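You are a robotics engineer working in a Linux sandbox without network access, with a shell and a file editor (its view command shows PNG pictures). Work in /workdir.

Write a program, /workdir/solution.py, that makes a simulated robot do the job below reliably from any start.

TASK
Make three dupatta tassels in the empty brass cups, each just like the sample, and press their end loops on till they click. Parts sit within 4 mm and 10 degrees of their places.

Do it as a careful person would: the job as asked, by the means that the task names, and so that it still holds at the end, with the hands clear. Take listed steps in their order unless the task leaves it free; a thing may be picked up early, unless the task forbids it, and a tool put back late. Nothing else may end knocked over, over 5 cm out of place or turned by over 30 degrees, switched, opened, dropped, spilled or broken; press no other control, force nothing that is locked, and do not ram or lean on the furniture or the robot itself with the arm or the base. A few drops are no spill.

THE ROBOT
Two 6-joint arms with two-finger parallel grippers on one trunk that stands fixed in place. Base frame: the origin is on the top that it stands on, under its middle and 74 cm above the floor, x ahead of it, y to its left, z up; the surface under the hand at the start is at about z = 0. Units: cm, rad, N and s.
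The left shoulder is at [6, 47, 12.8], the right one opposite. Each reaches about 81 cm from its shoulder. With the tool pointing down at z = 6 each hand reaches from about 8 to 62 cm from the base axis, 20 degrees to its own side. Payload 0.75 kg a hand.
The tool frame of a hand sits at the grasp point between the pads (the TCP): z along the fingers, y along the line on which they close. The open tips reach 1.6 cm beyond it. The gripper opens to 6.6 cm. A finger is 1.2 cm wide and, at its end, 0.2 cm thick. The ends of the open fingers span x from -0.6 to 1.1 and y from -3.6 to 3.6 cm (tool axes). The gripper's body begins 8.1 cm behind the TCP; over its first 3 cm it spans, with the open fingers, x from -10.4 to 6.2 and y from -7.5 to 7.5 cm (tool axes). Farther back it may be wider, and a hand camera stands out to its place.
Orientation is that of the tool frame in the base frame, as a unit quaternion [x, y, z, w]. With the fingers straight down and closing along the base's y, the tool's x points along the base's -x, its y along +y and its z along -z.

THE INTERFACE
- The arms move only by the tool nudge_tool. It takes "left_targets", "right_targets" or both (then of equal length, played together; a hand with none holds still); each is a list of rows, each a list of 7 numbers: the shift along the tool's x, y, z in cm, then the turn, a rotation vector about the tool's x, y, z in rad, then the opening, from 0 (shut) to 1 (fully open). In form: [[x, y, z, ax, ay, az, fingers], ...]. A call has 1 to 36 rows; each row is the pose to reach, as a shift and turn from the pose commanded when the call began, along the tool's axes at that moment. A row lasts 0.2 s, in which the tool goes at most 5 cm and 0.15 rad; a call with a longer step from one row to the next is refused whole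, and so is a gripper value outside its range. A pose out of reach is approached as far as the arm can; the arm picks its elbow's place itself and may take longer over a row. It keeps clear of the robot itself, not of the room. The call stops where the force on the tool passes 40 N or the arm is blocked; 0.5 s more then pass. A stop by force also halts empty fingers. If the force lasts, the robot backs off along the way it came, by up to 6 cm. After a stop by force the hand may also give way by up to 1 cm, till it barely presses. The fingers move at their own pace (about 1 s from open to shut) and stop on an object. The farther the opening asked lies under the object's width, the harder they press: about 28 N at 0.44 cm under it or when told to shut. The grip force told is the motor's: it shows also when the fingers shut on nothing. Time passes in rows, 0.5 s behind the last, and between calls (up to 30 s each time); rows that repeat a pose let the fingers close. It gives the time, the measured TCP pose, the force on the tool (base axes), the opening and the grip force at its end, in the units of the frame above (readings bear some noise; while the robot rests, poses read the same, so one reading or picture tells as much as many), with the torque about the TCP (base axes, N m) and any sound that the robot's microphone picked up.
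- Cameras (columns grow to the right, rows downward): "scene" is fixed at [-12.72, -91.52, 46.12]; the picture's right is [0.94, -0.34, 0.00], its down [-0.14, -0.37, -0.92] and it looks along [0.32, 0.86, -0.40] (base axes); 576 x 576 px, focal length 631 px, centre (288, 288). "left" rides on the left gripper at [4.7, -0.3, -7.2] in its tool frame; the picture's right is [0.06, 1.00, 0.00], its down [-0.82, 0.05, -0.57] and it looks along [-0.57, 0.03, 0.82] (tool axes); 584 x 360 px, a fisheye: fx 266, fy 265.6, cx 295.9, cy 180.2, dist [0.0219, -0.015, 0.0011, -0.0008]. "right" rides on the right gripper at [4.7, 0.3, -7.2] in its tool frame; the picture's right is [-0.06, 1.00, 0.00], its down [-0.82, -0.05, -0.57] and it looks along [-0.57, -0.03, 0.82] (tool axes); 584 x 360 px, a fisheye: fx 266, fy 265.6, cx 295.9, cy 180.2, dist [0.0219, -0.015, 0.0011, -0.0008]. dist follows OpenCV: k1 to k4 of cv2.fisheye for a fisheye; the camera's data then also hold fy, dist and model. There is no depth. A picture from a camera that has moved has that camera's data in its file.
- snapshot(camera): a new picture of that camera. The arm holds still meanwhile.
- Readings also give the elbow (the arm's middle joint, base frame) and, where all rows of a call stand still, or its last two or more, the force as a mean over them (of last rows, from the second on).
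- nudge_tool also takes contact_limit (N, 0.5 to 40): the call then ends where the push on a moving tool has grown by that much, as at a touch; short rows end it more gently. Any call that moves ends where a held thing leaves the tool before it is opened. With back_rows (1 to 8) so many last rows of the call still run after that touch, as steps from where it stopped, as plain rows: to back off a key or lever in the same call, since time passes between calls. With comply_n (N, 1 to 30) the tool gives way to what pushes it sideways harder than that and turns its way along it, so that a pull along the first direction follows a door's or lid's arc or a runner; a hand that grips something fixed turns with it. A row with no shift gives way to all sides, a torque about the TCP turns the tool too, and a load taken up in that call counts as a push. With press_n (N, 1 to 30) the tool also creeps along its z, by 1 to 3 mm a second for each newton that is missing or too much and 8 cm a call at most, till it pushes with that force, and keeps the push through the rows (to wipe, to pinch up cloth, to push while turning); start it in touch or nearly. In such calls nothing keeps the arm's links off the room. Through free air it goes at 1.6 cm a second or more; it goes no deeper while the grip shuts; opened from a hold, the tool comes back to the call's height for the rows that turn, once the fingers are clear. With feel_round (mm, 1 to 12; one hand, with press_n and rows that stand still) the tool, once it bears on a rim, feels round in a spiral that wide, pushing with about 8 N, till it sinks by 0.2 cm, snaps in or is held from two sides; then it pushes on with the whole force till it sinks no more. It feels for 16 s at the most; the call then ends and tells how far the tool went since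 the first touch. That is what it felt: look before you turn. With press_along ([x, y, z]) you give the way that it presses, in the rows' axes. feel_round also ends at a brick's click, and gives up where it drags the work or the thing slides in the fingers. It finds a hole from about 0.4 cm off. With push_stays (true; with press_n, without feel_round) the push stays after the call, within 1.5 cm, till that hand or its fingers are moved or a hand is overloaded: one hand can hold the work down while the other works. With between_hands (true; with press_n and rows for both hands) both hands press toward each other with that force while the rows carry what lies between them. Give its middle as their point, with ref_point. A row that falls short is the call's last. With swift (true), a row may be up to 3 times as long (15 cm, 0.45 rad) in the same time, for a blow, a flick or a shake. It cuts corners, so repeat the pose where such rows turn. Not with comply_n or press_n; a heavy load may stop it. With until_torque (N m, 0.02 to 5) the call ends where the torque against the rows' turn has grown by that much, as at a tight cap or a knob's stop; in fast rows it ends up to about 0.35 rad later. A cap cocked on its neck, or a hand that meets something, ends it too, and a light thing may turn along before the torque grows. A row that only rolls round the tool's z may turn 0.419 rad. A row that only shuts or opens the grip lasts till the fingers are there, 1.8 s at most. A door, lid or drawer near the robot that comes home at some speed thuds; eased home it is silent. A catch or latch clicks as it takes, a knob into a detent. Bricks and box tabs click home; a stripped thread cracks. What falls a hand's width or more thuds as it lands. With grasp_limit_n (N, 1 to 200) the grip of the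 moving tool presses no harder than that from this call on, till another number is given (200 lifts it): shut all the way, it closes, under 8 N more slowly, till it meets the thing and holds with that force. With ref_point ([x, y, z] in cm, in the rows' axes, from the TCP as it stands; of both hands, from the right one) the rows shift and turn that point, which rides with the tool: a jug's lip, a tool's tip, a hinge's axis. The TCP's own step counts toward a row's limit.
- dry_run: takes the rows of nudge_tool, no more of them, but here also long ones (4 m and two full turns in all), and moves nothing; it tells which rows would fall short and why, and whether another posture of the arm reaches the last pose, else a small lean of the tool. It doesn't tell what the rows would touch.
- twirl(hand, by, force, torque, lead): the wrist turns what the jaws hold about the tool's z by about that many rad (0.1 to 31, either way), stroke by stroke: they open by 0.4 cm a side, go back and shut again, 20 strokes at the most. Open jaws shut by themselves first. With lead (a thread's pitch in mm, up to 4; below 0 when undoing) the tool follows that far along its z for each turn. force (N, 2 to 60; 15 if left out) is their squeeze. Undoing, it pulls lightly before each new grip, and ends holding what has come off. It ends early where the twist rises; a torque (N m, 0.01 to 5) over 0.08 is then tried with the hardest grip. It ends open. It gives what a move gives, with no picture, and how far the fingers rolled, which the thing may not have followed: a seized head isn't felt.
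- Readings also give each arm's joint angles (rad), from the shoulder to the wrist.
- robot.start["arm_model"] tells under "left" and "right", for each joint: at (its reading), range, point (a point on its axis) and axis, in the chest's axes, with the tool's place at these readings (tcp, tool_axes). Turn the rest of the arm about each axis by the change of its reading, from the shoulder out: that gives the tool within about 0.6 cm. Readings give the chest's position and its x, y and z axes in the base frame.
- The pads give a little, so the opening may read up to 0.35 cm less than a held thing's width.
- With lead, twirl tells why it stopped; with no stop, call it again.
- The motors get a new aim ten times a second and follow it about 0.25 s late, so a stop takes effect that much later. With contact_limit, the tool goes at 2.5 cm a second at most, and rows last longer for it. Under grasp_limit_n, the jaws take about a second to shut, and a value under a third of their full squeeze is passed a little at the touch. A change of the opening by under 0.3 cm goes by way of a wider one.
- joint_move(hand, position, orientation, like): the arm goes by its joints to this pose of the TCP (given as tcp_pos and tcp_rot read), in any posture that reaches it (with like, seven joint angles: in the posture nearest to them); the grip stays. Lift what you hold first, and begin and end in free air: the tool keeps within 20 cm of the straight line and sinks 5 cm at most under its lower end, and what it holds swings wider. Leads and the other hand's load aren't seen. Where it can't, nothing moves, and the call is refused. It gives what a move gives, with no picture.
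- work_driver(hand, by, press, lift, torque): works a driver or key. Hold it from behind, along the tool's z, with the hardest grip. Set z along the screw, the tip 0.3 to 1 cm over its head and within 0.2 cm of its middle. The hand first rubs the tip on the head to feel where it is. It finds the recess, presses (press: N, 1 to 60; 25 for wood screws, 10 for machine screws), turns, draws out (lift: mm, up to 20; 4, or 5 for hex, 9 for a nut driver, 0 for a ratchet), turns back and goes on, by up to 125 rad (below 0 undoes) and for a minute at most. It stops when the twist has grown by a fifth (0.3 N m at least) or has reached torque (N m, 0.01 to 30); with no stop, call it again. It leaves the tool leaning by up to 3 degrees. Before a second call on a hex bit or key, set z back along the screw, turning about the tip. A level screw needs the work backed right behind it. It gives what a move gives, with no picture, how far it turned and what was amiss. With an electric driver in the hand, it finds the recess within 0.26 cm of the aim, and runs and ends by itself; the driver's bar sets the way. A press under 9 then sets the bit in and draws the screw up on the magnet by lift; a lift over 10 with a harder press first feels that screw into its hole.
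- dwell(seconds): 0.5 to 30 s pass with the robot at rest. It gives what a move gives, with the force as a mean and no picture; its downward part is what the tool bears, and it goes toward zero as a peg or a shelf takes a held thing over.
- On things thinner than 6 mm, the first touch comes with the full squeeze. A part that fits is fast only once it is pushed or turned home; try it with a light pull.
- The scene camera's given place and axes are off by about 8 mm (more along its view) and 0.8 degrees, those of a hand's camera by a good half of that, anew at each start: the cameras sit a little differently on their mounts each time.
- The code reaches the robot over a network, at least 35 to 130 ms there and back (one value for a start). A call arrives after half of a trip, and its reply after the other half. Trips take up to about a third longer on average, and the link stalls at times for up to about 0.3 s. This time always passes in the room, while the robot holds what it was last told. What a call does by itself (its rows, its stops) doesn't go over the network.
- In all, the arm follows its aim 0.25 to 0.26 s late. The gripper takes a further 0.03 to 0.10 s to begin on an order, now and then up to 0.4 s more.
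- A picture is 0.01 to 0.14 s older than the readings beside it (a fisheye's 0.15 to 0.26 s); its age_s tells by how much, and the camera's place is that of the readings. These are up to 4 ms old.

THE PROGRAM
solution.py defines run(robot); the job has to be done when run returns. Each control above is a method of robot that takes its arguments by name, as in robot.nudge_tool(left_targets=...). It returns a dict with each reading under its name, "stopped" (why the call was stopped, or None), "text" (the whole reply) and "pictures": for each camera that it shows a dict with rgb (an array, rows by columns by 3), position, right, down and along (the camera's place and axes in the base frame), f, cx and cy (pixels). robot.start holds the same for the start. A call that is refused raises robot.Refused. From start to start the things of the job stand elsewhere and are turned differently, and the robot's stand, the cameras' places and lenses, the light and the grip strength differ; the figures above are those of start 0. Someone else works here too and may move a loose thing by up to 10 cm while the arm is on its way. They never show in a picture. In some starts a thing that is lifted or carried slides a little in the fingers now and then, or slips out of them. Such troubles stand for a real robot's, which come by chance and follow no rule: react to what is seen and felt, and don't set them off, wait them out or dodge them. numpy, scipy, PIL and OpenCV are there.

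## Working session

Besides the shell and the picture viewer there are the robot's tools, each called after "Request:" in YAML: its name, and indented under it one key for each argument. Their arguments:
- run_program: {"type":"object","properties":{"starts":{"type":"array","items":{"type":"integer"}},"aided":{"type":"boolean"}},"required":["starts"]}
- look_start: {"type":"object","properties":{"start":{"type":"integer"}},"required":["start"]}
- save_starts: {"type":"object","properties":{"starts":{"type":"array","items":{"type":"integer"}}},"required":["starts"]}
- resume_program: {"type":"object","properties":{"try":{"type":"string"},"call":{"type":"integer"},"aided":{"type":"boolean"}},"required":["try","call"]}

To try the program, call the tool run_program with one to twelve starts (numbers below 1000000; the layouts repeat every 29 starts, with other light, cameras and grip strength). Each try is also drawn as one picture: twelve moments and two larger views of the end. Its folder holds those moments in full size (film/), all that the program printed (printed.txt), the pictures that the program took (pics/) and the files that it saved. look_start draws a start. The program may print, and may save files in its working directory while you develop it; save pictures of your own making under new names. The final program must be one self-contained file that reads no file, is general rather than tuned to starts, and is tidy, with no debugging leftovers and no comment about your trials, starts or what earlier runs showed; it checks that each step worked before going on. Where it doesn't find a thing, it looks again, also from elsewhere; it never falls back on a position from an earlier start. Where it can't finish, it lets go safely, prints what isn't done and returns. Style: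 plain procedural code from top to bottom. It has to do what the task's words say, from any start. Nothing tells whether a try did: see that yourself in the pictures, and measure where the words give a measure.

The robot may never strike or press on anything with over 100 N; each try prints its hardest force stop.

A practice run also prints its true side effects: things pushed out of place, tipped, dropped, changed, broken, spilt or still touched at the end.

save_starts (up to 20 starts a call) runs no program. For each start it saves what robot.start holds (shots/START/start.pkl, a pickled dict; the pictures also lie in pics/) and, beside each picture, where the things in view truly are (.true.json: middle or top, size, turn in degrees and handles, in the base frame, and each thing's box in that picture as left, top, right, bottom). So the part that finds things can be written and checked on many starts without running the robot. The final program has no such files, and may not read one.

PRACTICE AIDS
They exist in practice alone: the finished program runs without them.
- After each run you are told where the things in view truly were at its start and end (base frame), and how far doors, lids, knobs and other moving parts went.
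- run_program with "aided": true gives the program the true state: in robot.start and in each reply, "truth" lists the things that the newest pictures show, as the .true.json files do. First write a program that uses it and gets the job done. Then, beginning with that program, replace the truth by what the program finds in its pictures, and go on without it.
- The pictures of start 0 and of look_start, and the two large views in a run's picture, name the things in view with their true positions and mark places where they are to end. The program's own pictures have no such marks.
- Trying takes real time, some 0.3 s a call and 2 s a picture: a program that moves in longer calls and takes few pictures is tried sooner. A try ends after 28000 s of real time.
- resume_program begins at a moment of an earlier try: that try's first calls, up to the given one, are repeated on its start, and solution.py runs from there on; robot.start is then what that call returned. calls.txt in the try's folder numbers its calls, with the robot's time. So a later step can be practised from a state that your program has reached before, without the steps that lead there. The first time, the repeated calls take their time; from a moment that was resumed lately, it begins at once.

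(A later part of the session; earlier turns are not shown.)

```bash
cd /workdir; cat src/f_survey.py src/g_hands.py
```

```text
# ---------------------------------------------------------------- survey

def look_around(hand, shift):
    """Pictures from all lookouts, which are shifted by so many degrees and raised a little with it."""
    views = []
    for azimuth, radius, height, swivel, tilt in LOOKOUTS[hand]:
        goal = solve(hand, *post(hand, azimuth + shift, radius, height + abs(shift) / 2, swivel, tilt))
        if goal is not None:
            drive(hand, joint_path(hand, [ARM[hand]["q"], goal], 4.0))
            views.append(snap(hand))
    drive(hand, joint_path(hand, [ARM[hand]["q"], solve(hand, *post(hand, *HOME))], 4.0))
    return views


def calibrate():
    """Find the small parts in all pictures, and with them the errors of cameras and arms."""
    for hand in HANDS:
        views = [view for view in VIEWS if view["hand"] == hand]
        calibrate_mount(hand, views)
        ARM[hand]["table colour"] = table_colour(views)
    for gates in ((4, 3, 2, 1.2), (1.2, 0.8)):
        for view in VIEWS:
            place_view(view)
            view["sights"] = spot_parts(view)
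        for gate in gates:
            gather(VIEWS, gate)
            adjust(3)


def map_table():
    """Put cups, tassels, sample and whatever else stands in the way on the map."""
    cups, red = find_cups(VIEWS), red_columns(VIEWS)
    rack, sample_foot = find_rack(red), find_sample(VIEWS, red)
    for foot in cups:
        STACKS.append({"cup": new_mark("cup", foot, CUP_FLOOR), "parts": []})
        sight_mark(VIEWS, STACKS[-1]["cup"])
    for foot in rack:
        sight_mark(VIEWS, new_mark("tassel", foot, RACK_FLOOR))
    adjust(3)
    cups = [stack["cup"]["foot"] for stack in STACKS]
    along = unit(cups[2] - cups[0])
    WORLD["row"] = np.arctan2(along[1], along[0])
    block = [[*(cups[1] + t * along)[:2], 3.3, BLOCK_TOP] for t in np.linspace(-8.5, 8.5, 9)]
    block += [[*(cups[1] + t * along)[:2], 1.5, 1.2] for t in (-12, 12)]
    for mark in MARKS:
        if mark["kind"] in LAYERS[1:] and min(length(mark["foot"][:2] - c[:2]) - c[2] for c in block) < 0:
            mark["there"] = False
    for kind in LAYERS[1:]:
        for mark in [mark for mark in MARKS if mark["kind"] == kind and mark["there"]][3:]:
            mark["there"] = False
    WORLD["block"] = block
    WORLD["fixtures"] = block + TRUNK + [[*place[:2], 2.9, 2.8] for place in np.linspace(rack[0], rack[2], 5)]
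    WORLD["fixtures"] += [[sample_foot[0] + x, sample_foot[1] + y, radius, top] for x, y, radius, top in SAMPLE]
    WORLD["clutter"], WORLD["lost at"] = map_clutter(VIEWS), cups[1]


def survey():
    """Look the table over with both hands, calibrate them and map everything; if need be, again from elsewhere."""
    for hand in HANDS:
        slide(hand, *post(hand, *HOME), pace=3.0)
        renew_order(hand)
    for shift in (0, 4, -4):
        try:
            for hand in HANDS:
                VIEWS.extend(look_around(hand, shift))
            calibrate()
            return map_table()
        except Trouble as trouble:
            print("Looking again:", trouble)
    raise Trouble("the things of the job were not found")


# ---------------------------------------------------------------- handling

def sight_of(view, mark):
    """Sight of a part near its mark, or None."""
    kind = mark["kind"]
    sight = fit_outline(view, kind, foot_of(mark), mark["axis"], reach=14, hidden=2.2 if kind == "tassel" else -1)
    note("   sight", kind, sight and (round(sight["match"], 2), round(sight["shown"], 2), round(size_error(view, sight, mark["floor"]), 3), sight["tints"]))
    plain = sight and sight["match"] > 0.53 and sight["shown"] > 0.35 * (kind == "pearl") and true_colour(sight)
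    return sight if plain and abs(size_error(view, sight, mark["floor"])) < 0.08 else None


def true_colour(sight):
    red, blue, _ = sight["tints"]
    gold = blue < -0.15 and red < 0.45
    return {"tassel": red > 0.4, "bead": red < -0.3, "pearl": blue > -0.08 and abs(red) < 0.25}.get(sight["kind"], gold)


def locate(view, mark):
    """Find a part near its mark and move the mark there. Gives the sight, or None."""
    sight = sight_of(view, mark)
    if sight:
        foot = ground_at(view, sight, mark["floor"])
        note("  located", foot - mark["foot"], truth_miss(mark["kind"], foot))
        mark["foot"] = foot
    return sight


def inspect(hand, mark, needed=True):
    """Make sure that a part still is at its mark."""
    view = snap(hand)
    sight = locate(view, mark)
    if needed and not sight:
        mark["there"], WORLD["lost at"] = False, mark["foot"]
        raise Trouble(f"a {mark['kind']} is not where it was")
    return view, sight


def load_foot(hand):
    return tool_point(hand, ARM[hand]["load"]["foot"])


def check_load(hand, view):
    """Measure how the load sits in the fingers now. Gives True if it has turned much."""
    load, (eye, mount) = ARM[hand]["load"], ARM[hand]["mount"]
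    kind, lift = load["kind"], middle_of(load["kind"])
    if ARM[hand]["width"] < 0.5:
        raise Trouble(f"the {kind} has slipped out of the fingers")
    middle = load["foot"] + lift * load["axis"]
    sight = fit_pose(view, kind, view["tcp"] + view["tool"] @ middle, view["tool"] @ load["axis"])
    if not sight or sight["match"] < 0.45:
        note("  LOAD NOT SEEN", sight and sight["match"], truth_load(hand))
        return False
    ray, axis = mount @ unit(sight["middle"]), mount @ sight["axis"]
    new, turned = eye + ray * length(middle - eye), length(axis - load["axis"])
    leeway = 1.0 if kind == "tassel" else 1.5 * max(length(new - middle) - 0.06, 0)
    new += ray * np.clip(length(sight["middle"]) * load["scale"] - length(middle - eye), -leeway, leeway)
    note("  load", new - middle, "lean", np.degrees(axis - load["axis"]), "match", round(sight["match"], 2), "width", ARM[hand]["width"], truth_load(hand))
    if turned > SURE_TURN[kind]:
        load["axis"] = axis
    if turned > max(SURE_TURN[kind], 0.1): note("TURNED", kind, round(np.degrees(turned)), truth_load(hand))
    load["foot"] = new - lift * load["axis"]
    return turned > max(SURE_TURN[kind], 0.1)


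def approach(hand, mark, load, heading):
    """Bring the open hand to where its camera shows a part from near by."""
    axes = attitude(heading, load["tilt"])
    ARM[hand]["grip"] = opening(mark["kind"]) / FULL_OPENING
    travel(hand, *stand_off(foot_of(mark) - axes @ load["foot"], axes))
    view, sight = inspect(hand, mark)
    if mark["kind"] == "loop" and "ring" not in mark:
        mark["ring"] = find_ring(view, sight)[0]


def pick(hand, mark, load, heading):
    """Take a part so that it sits in the fingers as `load` tells, and lift it."""
    arm, kind, axes = ARM[hand], mark["kind"], attitude(heading, load["tilt"])
    approach(hand, mark, load, heading)
    slide(hand, foot_of(mark) - axes @ load["foot"] + min(TALL[kind], 2.3) * UP, axes, pace=2.0)
    view, sight = inspect(hand, mark)
    if kind == "loop" and mark["axis"][2] == 1:
        planned, mark["ring"] = mark["ring"], find_ring(view, sight)[0]
        note("  ring", np.degrees([planned, mark["ring"]]), truth_near(kind, mark["foot"]))
        if abs(np.sin(mark["ring"] - planned)) > 0.3:
            raise Trouble("a loop's ring stands otherwise than it seemed")
    slide(hand, foot_of(mark) - axes @ load["foot"] + 0.5 * UP, axes, settle=1)
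    sink(hand, load["foot"], foot_of(mark), axes, within=0.1)
    centre(hand, load["foot"], foot_of(mark), axes, within=0.15)
    view, sight = inspect(hand, mark, needed=mark["axis"][2] == 1)
    reply = grip(hand, 0)
    position, axes = pose(hand)
    note("  gripped", arm["width"], reply[hand + "_finger_force"], "off", axes.T @ (foot_of(mark) - position) - load["foot"], "moved", position - view["tcp"])
    if abs(arm["width"] - HOLD[kind][2]) > 0.4:
        grip(hand, opening(kind))
        raise Trouble(f"the fingers did not close on the {kind}")
    load["scale"] = np.exp(size_error(view, sight, mark["floor"])) if sight else 1.0
    load["foot"], load["axis"] = view["tool"].T @ (foot_of(mark) - view["tcp"]), axes.T @ mark["axis"]
    load["foot"][1] = -HOLD[kind][0] * load["axis"][1]
    load["ring"] = mark.get("ring", 0) - heading
    arm["load"], mark["there"], WORLD["taken"] = load, False, mark
    truth_grasp(hand)
    slide(hand, position + 3.5 * UP, axes, pace=1.5)
    check_load(hand, snap(hand))


def heading_for(hand, foot, rise, heading):
    """The heading to set the load on with: the planned one, unless the load has turned too far for that."""
    load, things = ARM[hand]["load"], nearby(foot)
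    if length(load["axis"] - held(load["kind"], load["tilt"])["axis"]) < 0.1:
        return heading
    options = filter(None, (stance(hand, load, foot, rise, things, heading + swivel) for swivel in SWIVELS[:9]))
    merit, room, best = max(options, key=lambda option: option[0] - 0.5 * abs(option[2] - heading), default=(-9, -9, 0))
    note("  refit", round(merit, 1), round(room, 1), np.degrees(best - heading))
    if room < -0.3:
        raise Trouble(f"the {load['kind']} has turned too far in the fingers")
    return best


def carry(hand, foot, rise, heading):
    """Carry the load till it hangs upright above a place. Gives its heading and a picture from there."""
    for _ in range(3):
        heading = heading_for(hand, foot, rise, heading)
        travel(hand, *carrying(ARM[hand]["load"], foot + rise * UP, heading))
        view = snap(hand)
        if not check_load(hand, view):
            break
    return heading, view


def release(hand):
    """Open the fingers and draw back."""
    arm = ARM[hand]
    grip(hand, opening(arm["load"]["kind"]))
    arm["load"] = None
    slide(hand, *stand_off(*pose(hand)), pace=2.0)


def bring(hand, foot, heading, pace=1.2):
    """Move the upright load in a straight line till its foot is at a place."""
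    slide(hand, *carrying(ARM[hand]["load"], foot, heading), pace=pace)


def lower(hand, foot, heading, step=0.3, within=0.08):
    """Lower the upright load to a place by feel. Gives False if something holds it up."""
    load = ARM[hand]["load"]
    return sink(hand, load["foot"], foot, carrying(load, foot, heading)[1], step, within)


def hover(hand, foot, heading):
    """Bring the load from above to exactly a place."""
    load = ARM[hand]["load"]
    bring(hand, foot + 0.7 * UP, heading)
    lower(hand, foot, heading, within=0.15)
    centre(hand, load["foot"], foot, carrying(load, foot, heading)[1])
    note("  hover", load_foot(hand) - foot, truth_load(hand))


def ease_in(hand, foot, heading):
    """Lower the load into a hollow. Where it catches on the edge, try a little to each side."""
    shifts = [0 * UP] + [0.2 * level(heading + k * np.pi / 2) for k in (2, 0, 1, 3)]
    return any(lower(hand, foot + shift, heading) for shift in shifts)


def put_down(hand, foot, heading):
    """Stand the load on the table. Gives its new mark."""
    kind = ARM[hand]["load"]["kind"]
    heading, _ = carry(hand, foot, 3.5, heading)
    bring(hand, foot + 0.6 * UP, heading)
    lower(hand, foot, heading)
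    release(hand)
    mark = new_mark(kind, foot, foot[2])
    inspect(hand, mark)
    return mark


def nudges(heading):
    """Changes of aim for one attempt after another. A camera judges least well along its view."""
    return [a * level(heading) + b * level(heading + np.pi / 2)
            for a, b in ((0, 0), (0, 0), (-0.2, 0), (0.2, 0), (-0.4, 0), (0.4, 0), (0, 0.2), (0, -0.2))]


def seat_tassel(hand, stack, heading):
    """Stand the held tassel in a cup."""
    foot, rim = stack["cup"]["foot"], (CUP_RIM - CUP_FLOOR) * UP
    for nudge in nudges(heading)[:4]:
        heading, view = carry(hand, foot, rise_over("tassel"), heading)
        sight = fit_rim(view, foot)
        note("  rim", sight and (ground_at(view, sight, CUP_FLOOR) - foot, sight["match"]))
        aim = (ground_at(view, sight, CUP_FLOOR) if sight else foot) + nudge
        hover(hand, aim + rim + 0.3 * UP, heading)
        if ease_in(hand, aim + rim - 0.8 * UP, heading):
            bring(hand, aim + 0.5 * UP, heading, pace=0.6)
            lower(hand, aim, heading)
            note("  seated", load_foot(hand) - aim, truth_load(hand))
            if load_foot(hand)[2] < CUP_FLOOR + 0.6:
                break
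        note("  MISSED", load_foot(hand) - aim, truth_load(hand))
        bring(hand, foot + rise_over("tassel") * UP, heading)
    else:
        raise Trouble("the tassel does not go into its cup")
    release(hand)
    mark = new_mark("tassel", foot, CUP_FLOOR)
    inspect(hand, mark)
    stack["parts"].append(mark)


def locate_on_pin(view, mark):
    """Like locate, for a part on a pin that may have swayed."""
    for shift in [0 * UP] + [0.6 * level(k * np.pi / 3) for k in range(6)]:
        moved = {**mark, "foot": mark["foot"] + shift}
        if locate(view, moved):
            mark["foot"] = moved["foot"]
            return True
    return False


def lean_of(view, stack):
    """Where the tip of a stack's pin must be by the parts on it, and how high they are as a share of it."""
    foot, mark = stack["cup"]["foot"], stack["parts"][:3][-1]
    share = (mark["floor"] + middle_of(mark["kind"]) * (1.4 if mark["kind"] == "tassel" else 1) - CUP_FLOOR) / PIN_TIP
    if not locate_on_pin(view, mark):
        return None, 0.0
    return np.r_[(foot + (mark["foot"] - foot) / share)[:2], CUP_FLOOR + PIN_TIP], share


def pin_tip(view, stack):
    """Where the tip of a stack's pin is, and where the parts on it suggest."""
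    guess, share = lean_of(view, stack)
    start = stack["cup"]["foot"] + PIN_TIP * UP if guess is None else guess
    tip = find_tip(view, start, SEAT[LAYERS[len(stack["parts"])]])
    note("  tip", tip if tip is None else tip - stack["cup"]["foot"], "guess", start - stack["cup"]["foot"], round(share, 2), truth_tip(stack, start if tip is None else tip))
    if tip is None:
        return start, guess
    along = unit((tip - view["eye"]) * [1, 1, 0])
    gap = (start - tip) @ along
    return tip + along * gap * (1.0 if abs(gap) > 0.45 else 0.5 * share), guess


def press(hand, foot, heading):
    """Push the held loop home, harder and harder, till it clicks."""
    arm = ARM[hand]
    goal = solve(hand, *carrying(arm["load"], foot, heading), arm["q"])
    _, _, axes, points = chain(hand, goal)
    torque = np.cross(axes, foot - points) @ -UP
    way = np.where(abs(torque) > 1, np.sign(torque), arm["way"])
    for force in (0, 3, 6, 9, 12, 16, 20):
        if "snap" not in arm["heard"]:
            reply = send(hand, [goal + lag(hand, goal, way) + force * torque / STIFFNESS] * 2)
            note("  press", force, load_foot(hand) - foot, reply[hand + "_force"], arm["width"], arm["heard"], truth_load(hand))
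    send(hand, [arm["q"] + lag(hand, goal, 0 * way)] * 2)
    arm["wander"] = np.zeros(6)
    return "snap" in arm["heard"]


def enter(hand, stack, tip, guess, heading):
    """Lower the load over the tip of the pin. Gives True if it is on the pin, and a loop if it is fast."""
    arm = ARM[hand]
    arm["heard"], depth = "", 0.4 if arm["load"]["kind"] == "loop" else 0.9
    hover(hand, tip + 0.3 * UP, heading)
    free = lower(hand, tip - depth * UP, heading, step=0.25)
    if "snap" in arm["heard"]:
        return True
    if not free and arm["load"]["kind"] != "loop":
        return False
    now, share = lean_of(snap(hand), stack)
    note("  entered", free, load_foot(hand) - tip, "pin moved", None if now is None or guess is None else now - guess, truth_load(hand))
    if guess is not None and (now is None or length(now - guess) > 0.55):
        return False
    return arm["load"]["kind"] != "loop" or press(hand, np.r_[tip[:2], SEAT["loop"]], heading)


def thread(hand, stack, heading):
    """Set the held part on a tassel's pin."""
    kind = ARM[hand]["load"]["kind"]
    seat = seat_of(stack, kind)
    for nudge in nudges(heading):
        heading, view = carry(hand, seat + level(heading), rise_over(kind), heading)
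        tip, guess = pin_tip(view, stack)
        if enter(hand, stack, tip + nudge, guess, heading):
            break
        note("  MISSED", load_foot(hand) - tip, truth_load(hand))
        bring(hand, np.r_[load_foot(hand)[:2], tip[2] + 2.3], heading)
    else:
        raise Trouble(f"the {kind} does not go onto the pin")
    if kind != "loop":
        bring(hand, seat + 0.5 * UP, heading, pace=0.8)
        lower(hand, seat + 0.05 * UP, heading, within=0.15)
        note("  seated", load_foot(hand) - seat, truth_load(hand))
    place = np.r_[load_foot(hand)[:2], seat[2]]
    release(hand)
    mark, view = new_mark(kind, place, seat[2]), snap(hand)
    if kind == "loop": note("  ring", np.degrees(WORLD["row"]), truth_near(kind, place))
    if not locate_on_pin(view, mark) and kind != "loop":
        mark["there"], WORLD["lost at"] = False, place
        raise Trouble(f"the {kind} is not to be seen on its pin")
    stack["parts"].append(mark)
```

```bash
cd /workdir; cat src/h_job.py src/i_mend.py src/j_work.py src/z_run.py
```

```text
# ---------------------------------------------------------------- the job

def loose(kind):
    placed = [id(part) for stack in STACKS for part in stack["parts"]]
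    return [mark for mark in MARKS if mark["kind"] == kind and mark["there"] and id(mark) not in placed]


def seat_of(stack, kind):
    return np.r_[stack["cup"]["foot"][:2], SEAT[kind]]


def at_home(hand):
    return length(pose(hand)[0] - post(hand, *HOME)[0]) < 3


def use(hand):
    """Send the other hand out of the way."""
    if hand is None:
        raise Trouble("neither hand can get at the part")
    other = HANDS[hand == "left"]
    if not at_home(other):
        travel(other, *post(other, *HOME))


def free_spots(extra):
    """Open places on the table between the arms, the roomiest first."""
    spots = np.mgrid[12:50:3, -36:37:3, :1].reshape(3, -1).T + [0, 0, 0.0]
    things = np.vstack([obstacles(), *extra])
    low, high = gaps_to(things, spots + 0.5 * UP), gaps_to(things, spots + 9 * UP)
    merit = np.minimum(low, 5) + 0.5 * np.minimum(high, 12) - 0.12 * length(spots - [24, 0, 0])
    return [spots[k] for k in np.argsort(-merit) if low[k] > 3 and not floor_at(spots[k])][:25]


def takes_of(mark, extra=()):
    return best_stances(mark["kind"], mark["foot"], 3.5, extra, mark.get("ring"))


def gives_of(stack, kind):
    return best_stances(kind, seat_of(stack, kind), rise_over(kind), ring=WORLD["row"] if kind == "loop" else None)


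def study_ring(mark):
    """Look at a loop from near by, to learn how its ring stands."""
    takes = takes_of(mark)
    _, _, hand, tilt = best_way(takes, takes)
    use(hand)
    approach(hand, mark, held("loop", tilt), takes[hand, tilt][2])


def relay(mark, gives, extra=()):
    """Move a part to an open place from which it can be set on."""
    kind, options = mark["kind"], []
    if kind == "loop" and "ring" not in mark:
        study_ring(mark)
    takes = takes_of(mark)
    for spot in free_spots(extra):
        there = best_stances(kind, spot, 3.5, extra)
        first, second = best_way(takes, there), best_way(there, gives)
        options.append((first[0] + second[0], first, spot, there))
        if first[1] > min(0.8, roomiest(takes) - 0.2) and second[1] > 0.8:
            break
    _, (_, room, hand, tilt), spot, there = max(options, key=lambda option: option[0])
    use(hand)
    note("RELAY", kind, mark["foot"], "to", spot, hand, round(np.degrees(tilt)), "room", round(room, 1))
    pick(hand, mark, held(kind, tilt), takes[hand, tilt][2])
    put_down(hand, spot, there[hand, tilt][2])["relayed"] = True


def clear_the_cups():
    """Move away the parts that the standing tassels would hem in."""
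    tassels = [cylinders("tassel", stack["cup"]["foot"]) for stack in STACKS]
    for kind in LAYERS[1:]:
        for mark in loose(kind):
            if min(length(mark["foot"] - stack["cup"]["foot"]) for stack in STACKS) < 13:
                later, now = (roomiest(takes_of(mark, extra)) for extra in (tassels, ()))
                if later < min(0.6, now - 0.3):
                    relay(mark, gives_of(STACKS[1], kind), tassels)


def roomiest(stances):
    return max((room for _, room, _ in stances.values()), default=-9)


def add_part(kind):
    """Bring one more part of a kind onto a stack that lacks it, or at least nearer to that."""
    stacks = [stack for stack in STACKS if len(stack["parts"]) == LAYERS.index(kind)]
    parts = loose(kind)
    if not parts:
        raise Trouble(f"no {kind} is to be seen")
    takes, gives = [takes_of(part) for part in parts], [gives_of(stack, kind) for stack in stacks]
    merits = np.array([[best_way(take, give)[0] for give in gives] for take in takes])
    pairs = list(zip(*linear_sum_assignment(-np.maximum(merits, -1))))
    if kind == "tassel":
        far = np.argmax([bearing("left", stack["cup"]["foot"])[1] for stack in stacks])
        pairs = [(part, far) for part in range(len(parts))]
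    i, j = max(pairs, key=lambda pair: merits[pair])
    part, stack, take, give = parts[i], stacks[j], takes[i], gives[j]
    least = min(0.4, roomiest(take) - 0.3, roomiest(give) - 0.3)
    _, room, hand, tilt = best_way(take, give)
    if room < least:
        return relay(part, give)
    if kind == "loop":
        if "ring" not in part:
            use(hand)
            approach(hand, part, held(kind, tilt), take[hand, tilt][2])
        turning = turning_stances(part, seat_of(stack, kind), give.keys())
        if best_way(*turning)[1] >= least:
            take, give = turning
        elif not part.get("relayed"):
            return relay(part, give)
        else:
            take = takes_of(part)
        _, room, hand, tilt = best_way(take, give)
    use(hand)
    note("MOVE", kind, part["foot"], "to", stack["cup"]["foot"], hand, round(np.degrees(tilt)), "rooms", round(take[hand, tilt][1], 1), round(give[hand, tilt][1], 1), "headings", np.degrees([take[hand, tilt][2], give[hand, tilt][2]]), WORLD["time"])
    pick(hand, part, held(kind, tilt), take[hand, tilt][2])
    heading = give[hand, tilt][2]
    if kind == "loop":
        heading += np.clip(wrap(2 * (WORLD["row"] - ARM[hand]["load"]["ring"] - heading)) / 2, -0.12, 0.12)
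    (seat_tassel if kind == "tassel" else thread)(hand, stack, heading)


# ---------------------------------------------------------------- putting things right

def lacking(kind):
    """How many parts of a kind are neither on the stacks nor known to lie about."""
    return sum(len(stack["parts"]) <= LAYERS.index(kind) for stack in STACKS) - len(loose(kind))


def viewpoints(mark):
    """Hands and their poses that show a part from near by, each from another side."""
    things = obstacles()
    for hand in sorted(HANDS, key=lambda hand: abs(bearing(hand, mark["foot"])[1] - 38)):
        for swivel in (0, 1.0, -1.0, 1.9, -1.9):
            for tilt in (0.4, 0.15, 0.65):
                heading = bearing(hand, mark["foot"])[0] + swivel
                spot = stand_off(*carrying(held(mark["kind"], tilt), mark["foot"], heading))
                q = solve(hand, *spot)
                if q is None or q[2] < 0.55:
                    continue
                if min(clearance([spot], FULL_OPENING, things)[0], forearm_clearance(hand, [q], things)[0]) > 1.2:
                    yield hand, spot
                    break


def near_views(mark, most):
    """Pictures of a part from one side after another."""
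    for _, (hand, spot) in zip(range(most), viewpoints(mark)):
        use(hand)
        travel(hand, *spot)
        yield snap(hand)


def lie_of_bead(mark):
    """The middle and axis of a bead, or None. If its hole never shows, it is where it would show least."""
    kind, lines, sights = mark["kind"], [], []
    for view in near_views(mark, 7):
        sight = sight_of(view, mark)
        if not sight and not sights and lines:
            break
        lines.append(unit(mark["foot"] - view["eye"]))
        if sight:
            axis, score = find_hole(view, sight, directions(-unit(sight["middle"]), 1.3, 0.03))
            note("  hole", round(score, 2), view["axes"] @ axis)
            sights.append((score if sight["match"] > 0.7 else 0, view["axes"] @ axis, view, sight))
            if sights[-1][0] > 0.3:
                break
    if not sights:
        return None
    score, axis, view, sight = max(sights, key=lambda item: max(item[0], 0.3) + 0.01 * item[3]["match"])
    if score <= 0.3:
        axes = directions(UP, 1.6, 0.1)
        axis = axes[abs(axes @ np.transpose(lines)).max(1).argmin()]
    axis = UP if abs(axis[2]) > 0.95 else axis
    height = mark["floor"] + resting(kind, axis)
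    return on_plane(view, project(view["lens"], sight["middle"]), height), axis


def lie_of_other(mark, floor):
    """The middle and axis of a tassel or a brass part, or None."""
    kind, views = mark["kind"], list(near_views(mark, 3))
    if not views:
        return None
    middle = fit_rest(views, kind, mark["foot"], floor, 1.5)[1]
    score, middle, axis = fit_rest(views, kind, middle, floor, 0.5)
    note("  rest", round(score, 2), len(views))
    return (middle, axis) if score > {"tassel": 0.33, "cap": 0.65, "loop": 0.65}[kind] else None


def examine(kind, middle, axis, floor):
    """Look closely at what may be a part, and put it on the map if it is one."""
    mark = new_mark(kind, middle - middle_of(kind) * UP, floor)
    mark["axis"] = axis
    try:
        lie = lie_of_other(mark, floor) if kind in RESTS else lie_of_bead(mark)
    finally:
        mark["there"] = False
    note("EXAMINED", kind, middle, lie, truth_near(kind, middle))
    if lie and all(length((other["foot"] - lie[0])[:2]) > 1 for other in MARKS if other["there"]):
        mark["foot"], mark["axis"] = lie[0] - middle_of(kind) * UP, lie[1]
        mark["floor"], mark["there"] = mark["foot"][2], True


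def accounted_for(view, place):
    """Whether what the camera sees toward a place is something on the map."""
    things = obstacles()[len(WORLD["block"]):]
    cell = np.clip(cell_of(place)[::-1], 0, (TABLE[1] - TABLE[0]) * CELLS - 1)
    ray = place + np.arange(0, 24, 0.4)[:, None] * unit(view["eye"] - place)
    inside = (length(ray[:, None, :2] - things[:, :2]) < things[:, 2]) & (ray[:, 2:] < things[:, 3])
    off_table = (place[:2] < TABLE[0]).any() or (place[:2] > TABLE[1]).any()
    return inside.any() or off_table or min(WORLD["clutter"][top][cell[0], cell[1]] for top in (2.8, 9.5)) == 0


def candidates(view, kind):
    """What in a picture may be a stray part of a kind, the likeliest first, as (middle, axis, floor)."""
    found = []
    if kind in RESTS:
        for place, width in blobs(view, likeness(view)[kind == "tassel"] > 0.5, 1.0):
            if 0.3 < width / (3.6 if kind == "tassel" else 2 * SHAPE[kind][0, 0]) < 1.8 and not accounted_for(view, place):
                floor = floor_at(place)
                found.append((*fit_rest([view], kind, place, floor, 3 if kind == "tassel" else 1), floor))
    else:
        for sight in spot_parts(view):
            place = ground_at(view, sight, sight["floor"]) + sight["lift"] * UP
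            if sight["kind"] == kind and not accounted_for(view, place):
                found.append((sight["match"], place, UP, floor_at(place)))
    note("  candidates", kind, [(round(float(item[0]), 2), item[1]) for item in found])
    return [item[1:] for item in sorted(found, key=lambda item: -item[0]) if item[0] > 0.33]


def review(stack):
    """Look whether a stack's next part has come down on it. A loop then still has to be pressed on."""
    kind = LAYERS[len(stack["parts"])]
    gives, seat = gives_of(stack, kind), seat_of(stack, kind) + 0.3 * UP * (kind == "loop")
    _, _, hand, tilt = best_way(gives, gives)
    use(hand)
    travel(hand, *stand_off(*carrying(held(kind, tilt), seat, gives[hand, tilt][2])))
    view, mark = snap(hand), new_mark(kind, seat, seat[2])
    mark["there"] = locate_on_pin(view, mark)
    note("REVIEWED", kind, mark["there"])
    if mark["there"] and kind != "loop":
        stack["parts"].append(mark)


def overlook(place):
    """The hand and the lookout that show a place well."""
    hand = min(HANDS, key=lambda hand: abs(bearing(hand, place)[1] - 35))
    direction, distance = bearing(hand, place)
    radius = np.clip(distance - 8, 21, 46)
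    tilt = np.degrees(np.arctan2(distance - radius + 4.7, 33)) - 22
    return hand, (INWARD[hand] * np.degrees(direction), radius, 27, 0, np.clip(tilt, -28, 15))


def search(kind):
    """Look for missing parts: on the stack or at the spot where one was lost, round there, then everywhere."""
    lost, taken, tried = WORLD["lost at"], WORLD.get("taken"), []
    for stack in STACKS:
        if len(stack["parts"]) == LAYERS.index(kind) and length((stack["cup"]["foot"] - lost)[:2]) < 4:
            review(stack)
    if lacking(kind) > 0 and taken and taken["kind"] == kind == "tassel" and length((taken["foot"] - lost)[:2]) < 4:
        examine(kind, taken["foot"] + middle_of(kind) * UP, UP, taken["floor"])
    near = [overlook(lost + shift) for shift in [0 * UP] + [10 * level(k * np.pi / 2) for k in range(4)]]
    for hand, spot in near + [(hand, spot) for hand in HANDS for spot in LOOKOUTS[hand]]:
        if lacking(kind) > 0 and solve(hand, *post(hand, *spot)) is not None:
            use(hand)
            travel(hand, *post(hand, *spot))
            for middle, axis, floor in candidates(snap(hand), kind):
                if lacking(kind) > 0 and all(length((middle - place)[:2]) > 1.5 for place in tried):
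                    tried.append(middle)
                    examine(kind, middle, axis, floor)


def lean_left(load, tilt):
    """How far a load still leans when the hand has that tilt. A bead may stand on either end."""
    upward = (attitude(0, tilt) @ load["axis"])[2]
    return np.arccos(np.clip(upward if load["kind"] in RESTS else abs(upward), -1, 1))


def set_aside(hand):
    """Set the load down at an open place, as nearly upright as the hand can hold it, and see how it stays."""
    load, options = ARM[hand]["load"], []
    kind, lift = load["kind"], middle_of(load["kind"])
    for spot in sorted(free_spots(()), key=lambda spot: abs(bearing(hand, spot)[1] - 40)):
        things = nearby(spot)
        for tilt in sorted(STEEP_TILTS, key=lambda tilt: lean_left(load, tilt))[:3]:
            for swivel in np.arange(-5, 7) * np.pi / 6:
                axes = attitude(bearing(hand, spot)[0] + swivel, tilt)
                top = load["axis"] * (1 if kind in RESTS else np.sign(axes[2] @ load["axis"]))
                axes = swing(axes @ top, UP, 0.1) @ axes
                middle = spot + resting(kind, axes @ top) * UP
                rating = rate_pose(hand, kind, middle - axes @ (load["foot"] + lift * load["axis"]), axes, 3.5, things)
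                if rating and rating[1] > 0.3:
                    lean = np.arccos(min((axes @ top)[2], 1))
                    options.append((rating[0] - 4 * lean - 0.2 * abs(swivel), middle, axes, lean))
        if len(options) > 25:
            break
    if not options:
        raise Trouble(f"there is no open place for the {kind}")
    _, middle, axes, lean = max(options, key=lambda option: option[0])
    note("ASIDE", kind, middle, hand, "lean", round(np.degrees(lean)), "fingers", axes[:, 2])
    travel(hand, middle + 3.5 * UP - axes @ (load["foot"] + lift * load["axis"]), axes)
    check_load(hand, snap(hand))
    point = load["foot"] + lift * load["axis"]
    slide(hand, middle + 0.7 * UP - axes @ point, axes)
    sink(hand, point, middle, axes)
    note("  down", tool_point(hand, point) - middle, truth_load(hand))
    WORLD["lost at"] = middle
    release(hand)
    examine(kind, np.r_[middle[:2], lift], UP, 0.0)


def stand_up(mark):
    """Take a part that has fallen over with the hand leaning so that it can turn the part upright."""
    kind, things, options = mark["kind"], nearby(mark["foot"]), []
    for heading in np.arctan2(mark["axis"][1], mark["axis"][0]) + np.arange(24) * np.pi / 12:
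        for tilt in STEEP_TILTS:
            load, axes = held_lying(mark, heading, tilt), attitude(heading, tilt)
            lean = min(lean_left(load, end) for end in np.linspace(-0.6, 0.86, 16))
            for hand in HANDS if abs(load["axis"][1]) < 0.3 or kind not in RESTS else ():
                rating = rate_pose(hand, kind, foot_of(mark) - axes @ load["foot"], axes, 3.5, things)
                if rating and rating[1] > -0.2:
                    swivel = abs(wrap(heading - bearing(hand, mark["foot"])[0]) - 3 * WORLD["habit"][1])
                    merit = min(3 * rating[1], rating[0]) - 3.5 * max(lean, 0.15) - 2 * abs(load["axis"][1])
                    options.append((merit - 0.15 * swivel - 0.3 * abs(tilt), hand, load, heading, lean, rating[1]))
    if not options:
        raise Trouble(f"a {kind} lies where no hand can get at it")
    _, hand, load, heading, lean, room = max(options, key=lambda option: option[0])
    note("STAND UP", kind, mark["foot"], mark["axis"], hand, "tilt", round(np.degrees(load["tilt"])), "heading", round(np.degrees(heading)), "lean", round(np.degrees(lean)), "room", round(room, 1))
    use(hand)
    pick(hand, mark, load, heading)
    if kind == "tassel":
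        for goal in raised(hand, ARM[hand]["q"], 9):
            slide(hand, *chain(hand, goal)[:2])
    set_aside(hand)


def back_off(hand):
    """Draw a hand up and out of whatever it is in."""
    arm = ARM[hand]
    if arm["load"] and arm["width"] < 0.5:
        arm["load"], WORLD["lost at"] = None, pose(hand)[0]
    if not arm["load"]:
        grip(hand, max(arm["width"], 3.2))
    height = pose(hand)[0][2]
    for goal in raised(hand, arm["q"], min(height + (8 if arm["load"] else 5), 24)):
        slide(hand, *chain(hand, goal)[:2])
    renew_order(hand)


def free_hands():
    """After a step that failed: draw the hands back and set down what they hold."""
    for hand in HANDS:
        if ARM[hand]["load"] or not at_home(hand):
            back_off(hand)
        if ARM[hand]["load"]:
            set_aside(hand)
        ARM[hand]["grip"] = 1.0
    WORLD["shaken"] = False


# ---------------------------------------------------------------- from start to end

def wanted(kind):
    """Whether a stack is ready for a part of that kind."""
    return any(len(stack["parts"]) == LAYERS.index(kind) for stack in STACKS)


def prepare():
    """Before any tassel stands in the way: find the parts that the survey missed, and clear round the cups."""
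    for kind in LAYERS:
        if lacking(kind) > 0 and kind not in WORLD["searched"]:
            search(kind)
    clear_the_cups()
    WORLD["prepared"] = True


def next_step(kind):
    """Do what is most pressing: recover, stand up what has fallen, find what is missing, or add a part."""
    fallen = [mark for mark in loose(kind) if mark["axis"][2] < 1]
    if WORLD["shaken"]:
        free_hands()
    elif not WORLD["prepared"]:
        prepare()
    elif fallen:
        stand_up(fallen[0])
    elif lacking(kind) > 0 and (kind not in WORLD["searched"] or not loose(kind)):
        search(kind)
        if lacking(kind) > 0:
            WORLD["searched"].add(kind)
            raise Trouble(f"a {kind} is nowhere to be seen")
    else:
        add_part(kind)


def work():
    """Build the stacks layer by layer, and put right what goes wrong on the way."""
    WORLD.update(shaken=False, prepared=False, searched=set())
    for kind in LAYERS:
        setbacks = steps = 0
        while wanted(kind) and setbacks < MOST_SETBACKS and steps < MOST_STEPS:
            WORLD["habit"], steps = HABITS[setbacks % len(HABITS)], steps + 1
            checkpoint()
            try:
                next_step(kind)
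            except Trouble as trouble:
                setbacks, WORLD["shaken"] = setbacks + 1, True
                note("TROUBLE", trouble, WORLD["time"])
                print("Setback:", trouble)
        WORLD["prepared"] = True


def withdraw():
    """Set down whatever is still held, and take the hands away from the work."""
    for _ in range(3):
        try:
            if WORLD["shaken"] or any(ARM[hand]["load"] for hand in HANDS):
                free_hands()
            for hand in HANDS:
                use(hand)
            return
        except Trouble as trouble:
            WORLD["shaken"] = True
            print("Setback:", trouble)


def report():
    for number, stack in enumerate(STACKS, 1):
        missing = LAYERS[len(stack["parts"]):]
        print(f"Tassel {number} " + ("is not done; it lacks: " + ", ".join(missing) if missing else "is done."))


def run(robot):
    WORLD["robot"] = robot
    for hand in HANDS:
        load_arm(hand, robot.start)
    try:
        survey()
    except Trouble as trouble:
        print("No tassel is done:", trouble)
        return
    try:
        work()
    finally:
        withdraw()
        report()
```

```bash
cd /workdir; cat dev/wrap.py dev/m2.py build.sh tmp/ed.py tmp/g.sh tmp/off.py tmp/p3.py tmp/p2.py; ls runs | tail -30
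```

```text
import pickle,contextlib,traceback,time,sys
CALLS=[];TRUTH={};ALL=[]
class Spy:
    def __init__(s,r): s.r=r;s.start=r.start;s.Refused=r.Refused
    def __getattr__(s,n):
        def call(**k):
            r=getattr(s.r,n)(**k)
            CALLS.append((n,k,{a:b for a,b in r.items() if a!='pictures'},{h:(ARM[h]['aim'].copy(),ARM[h]['errors'].copy()) for h in ARM}))
            if 'time_s' in r: WORLD['time']=r['time_s']
            if r.get('stopped'): print('STOPPED',len(CALLS),r['stopped'])
            if r.get('heard'): print('SOUND',len(CALLS),r['heard'])
            for t in r.get('truth',[]): TRUTH[t['name'],tuple(t['centre'])]=t
            if 'truth' in r: WORLD['truth']=r['truth']
            return r
        return call
_snap=snap
def snap(hand,*a,**k):
    v=_snap(hand,*a,**k);v['call']=len(CALLS);v['n']=len(ALL);v['tag']=WORLD.get('tag');ALL.append(v)
    if len(ALL)>27: ALL[-4].pop('rgb',None)
    return v
def dump():
    for v in ALL: v.pop('rgb',None)
    pickle.dump(dict(ARM=ARM,VIEWS=VIEWS,ALL=ALL,MARKS=MARKS,STACKS=STACKS,CALLS=CALLS,TRUTH=list(TRUTH.values()),WORLD={k:v for k,v in WORLD.items() if k not in('robot','colours','finger gap','shown','masked')}),open('state.pkl','wb'))
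def run(robot):
    np.set_printoptions(suppress=True,precision=2,linewidth=200,legacy='1.25')
    cv2.setNumThreads(0)
    with open('out.txt','w',buffering=1) as f, contextlib.redirect_stdout(f):
        try: main(Spy(robot))
        except Exception: traceback.print_exc(file=f)
        print('END t',WORLD.get('time'),'calls',len(CALLS),'pics',len(ALL),'cpu',round(time.process_time()))
        dump()
NAME={'bead':'large bead','pearl':'pearl bead','cap':'bell cap','loop':'end loop','spare':'spare bead','tassel':'silk tassel'}
def note(*a): print(*a) if a[0][0]==' ' or a[0]=='travel' else print(*a,'call',len(CALLS),'pic',len(ALL))
def truth_near(kind,p):
    T=[t for t in WORLD.get('truth',[]) if t['name']==NAME[kind]]
    return min(T,key=lambda t:length(np.array(t['centre'])-p)) if T else None
def truth_miss(kind,foot,axis=UP):
    t=truth_near(kind,foot+UP*TALL[kind]/2)
    return f"| T-e {np.array(t['centre'])-axis*TALL[kind]/2-foot} tilt {t['tilt']}" if t else ''
def truth_load(hand):
    L=ARM[hand]['load'];return truth_miss(L['kind'],load_foot(hand),pose(hand)[1]@L['axis'])
def truth_grasp(hand): note('  grasp',truth_load(hand))
def truth_tip(stack,tip):
    m=stack['parts'][-1];t=truth_near(m['kind'],m['foot']+UP*TALL[m['kind']]/2)
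    return f"| T-tip {(np.array(t['centre'])-tip)[:2]} tilt {t['tilt']}" if t else ''
def checkpoint():
    pickle.dump(dict(ARM=ARM,MARKS=MARKS,STACKS=STACKS,WORLD={k:v for k,v in WORLD.items() if k not in('robot','colours','finger gap','shown','masked','clutter')}),open(f'ck{len(CALLS)}.pkl','wb'))
    import os
    if not os.path.exists('clutter.pkl'): pickle.dump(WORLD['clutter'],open('clutter.pkl','wb'))
def restore(run,call):
    S=pickle.load(open(f'/workdir/runs/{run}/ck{call}.pkl','rb'))
    ARM.update(S['ARM']);MARKS[:]=S['MARKS'];STACKS[:]=S['STACKS'];WORLD.update(S['WORLD']);WORLD['clutter']=pickle.load(open(f'/workdir/runs/{run}/clutter.pkl','rb'))
def main(robot):
    WORLD['robot']=robot
    for h in HANDS: load_arm(h,robot.start)
    survey()
    print([(m['kind'],m.get('count'),m['foot']) for m in MARKS if m['there']])
    try: work()
    finally:
        withdraw();print('DONE',[len(s['parts']) for s in STACKS])
#!/bin/bash
# build.sh [dev main]: with a dev main the program logs; without it is the final file
cd /workdir
if [ -z "$1" ]; then cat src/[a-z]_*.py > solution.py; else cat src/[a-y]_*.py dev/wrap.py $1 > solution.py; fi
python3 -c "import ast;ast.parse(open('solution.py').read())" && wc -l solution.py
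def sub(f,a,b,n=1):
    f='/workdir/'+f;s=open(f).read();assert s.count(a)>=1,(f,a);open(f,'w').write(s.replace(a,b) if n==0 else s.replace(a,b,n))
def between(f,a,b,new):
    f='/workdir/'+f;s=open(f).read();i=s.index(a);j=s.index(b,i) if b else len(s);open(f,'w').write(s[:i]+new+s[j:])
H,B,V,M,P,F,G,J,Z=['src/'+x+'.py' for x in 'a_head b_arm c_vision d_map e_plan f_survey g_hands h_job z_run'.split()]
#!/bin/bash
# g.sh RUNPREFIX [pattern]
for d in /workdir/runs/$1*; do echo "== $(basename $d)"; grep -E "${2:-^[A-Z]|Error|  File}" $d/out.txt | grep -vE "${3:-^MOVE|^SOUND.*snap}" | sed -E "s/'name': '[a-z ]+', //; s/'size': \[[^]]*\], //; s/, 'foot_top_z.*\}/}/; s/array\(//g; s/  +/ /g; s/; the commanded pose is now the measured one//" | cut -c1-${W:-190}; done
from cv import load,pics,save,grid,pickle,sys
import time,glob
exec(''.join(open(f).read() for f in sorted(glob.glob('/workdir/src/[a-y]_*.py'))))
def truths(L):
    TT={}
    for tag,r in L:
        for t in r.get('truth',[]): TT[t['name'],tuple(t['centre'])]=t
    return list(TT.values())
NAME={'bead':'large bead','pearl':'pearl bead','cap':'bell cap','loop':'end loop','spare':'spare bead','tassel':'silk tassel'}
def replay(run):
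    L=load(run);ARM.clear();VIEWS.clear();MARKS.clear();WORLD.clear()
    for h in HANDS: load_arm(h,L[0][1])
    class Rb:
        def snapshot(s,camera): return {'pictures':{camera:s.c}}
    WORLD['robot']=rb=Rb()
    for c in pics(L):
        if c['name']=='scene' or c['tag'] in('fing','start'): continue
        take_reading(c['name'],c['read']);rb.c=c;snap(c['name'])
    return L
def show(view,scale=1):
    im=cv2.resize(view['rgb'],None,fx=scale,fy=scale,interpolation=cv2.INTER_CUBIC)
    for s in view['sights']:
        for p in s['pixels']: cv2.circle(im,tuple(np.round((p+.5)*scale-.5).astype(int)),0,(255,0,255) if 'mark' in s else (255,0,0),-1)
        cv2.putText(im,s['kind'][:2],tuple((s['pixels'].max(0)*scale).astype(int)),0,.4,(0,0,255))
    return im
import os
def calibrated(s,fresh=False):
    f=f'/workdir/tmp/cal{s}.pkl'
    if fresh or not os.path.exists(f):
        L=replay(f'006_start{s}');T=truths(L)
        for h in HANDS:
            V=[v for v in VIEWS if v['hand']==h]
            calibrate_mount(h,V);ARM[h]['table colour']=table_colour(V)
        for v in VIEWS: place_view(v);v['sights']=spot_parts(v)
        for gate in(4,3,2,1.2): gather(VIEWS,gate);adjust(3)
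        for v in VIEWS: v['sights']=spot_parts(v)
        for gate in(1.2,.8): gather(VIEWS,gate);adjust(3)
        pickle.dump((ARM,VIEWS,MARKS,T),open(f,'wb'))
    A,V,M,T=pickle.load(open(f,'rb'))
    ARM.clear();ARM.update(A);VIEWS[:]=V;MARKS[:]=M;WORLD.clear();fixup()
    for v in V:
        for s in v['sights']: s['lift']=middle_of(s['kind'])
    E=[]
    for m in MARKS:
        X=np.array([[*t['centre'][:2],t['foot_top_z'][0]] for t in T if t['name']==NAME[m['kind']]]);E.append(m['foot']-X[length(X-m['foot']).argmin()])
    return T,np.median(E,0)*[1,1,0]
def fixup():
    for a in ARM.values(): a['links']=length(np.diff(np.vstack([a['point'][[1,2,4]],a['tcp']]),axis=0))
def note(*a): pass
def truth_miss(*a): return ''
truth_load=truth_tip=truth_miss
def state(run):
    S=pickle.load(open(f'/workdir/runs/{run}/state.pkl','rb'))
    ARM.clear();ARM.update(S['ARM']);VIEWS[:]=S['VIEWS'];MARKS[:]=S['MARKS'];STACKS[:]=S.get('STACKS',[]);WORLD.clear();WORLD.update(S['WORLD'])
    fixup()
    F=[f for f in sorted(glob.glob(f'/workdir/runs/{run}/pics/*.png')) if not f.endswith('scene.png') and '/000_' not in f]
    S['files']=F
    return S
def rgb(S,v):
    if 'rgb' not in v: v['rgb']=np.ascontiguousarray(cv2.imread(S['files'][v['n']])[...,::-1])
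    return v['rgb']
def side(S,v,foot,w,z0,z1,ppc,axis=UP):
    """picture resampled on the upright plane through foot facing the camera"""
    a=unit(np.cross(foot-v['eye'],axis))
    u,z=np.meshgrid(np.arange(-w*ppc,w*ppc+.1)/ppc,np.arange(z1*ppc,z0*ppc-.1,-1)/ppc)
    p=pixels_of(v,foot+u[...,None]*a+z[...,None]*axis).astype(np.float32)
    return cv2.remap(rgb(S,v),p,None,cv2.INTER_CUBIC)
from off import *
run=sys.argv[1];S=state(run)
ims=[rgb(S,S['ALL'][int(n)]) for n in sys.argv[2:]]
save('/workdir/tmp/a.png',grid(ims,2 if len(ims)<7 else 3))
from off import *
run=sys.argv[1];S=state(run)
for k in range(int(sys.argv[2]),int(sys.argv[3])+1):
    n,kw,r,A=S['CALLS'][k-1]
    h='left' if 'left_targets' in kw or kw.get('camera')=='left' or kw.get('hand')=='left' else 'right'
    rows=kw.get(h+'_targets',[])
    print(k,n,h,len(rows),np.round(rows[-1],2) if rows else '','t',r.get('time_s'),r.get(h+'_tcp_pos'),'F',r.get(h+'_force'),'w',r.get(h+'_grip_width'),r.get(h+'_finger_force'),r.get('heard',''),r.get('stopped') or '')
    if h+'_tcp_pos' in r: last=r[h+'_tcp_pos']
    if len(sys.argv)>4:
        for t in r.get('truth',[]):
            if length(np.array(t['centre'][:2])-last[:2])<float(sys.argv[4]) and n=='snapshot': print('     ',t['name'],t['centre'],t['tilt'],t['yaw'])
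010_start2
010_start22
010_start5
010_start7
011_start0
012_start15
013_start15
014_start15
015_start15
016_start0
016_start11
016_start22
016_start4
016_start7
017_start1
017_start12
017_start13
017_start3
017_start8
017_start9
018_start1
018_start10
018_start14
018_start16
018_start3
018_start4
018_start8
018_start9
019_start0
019_start8
```

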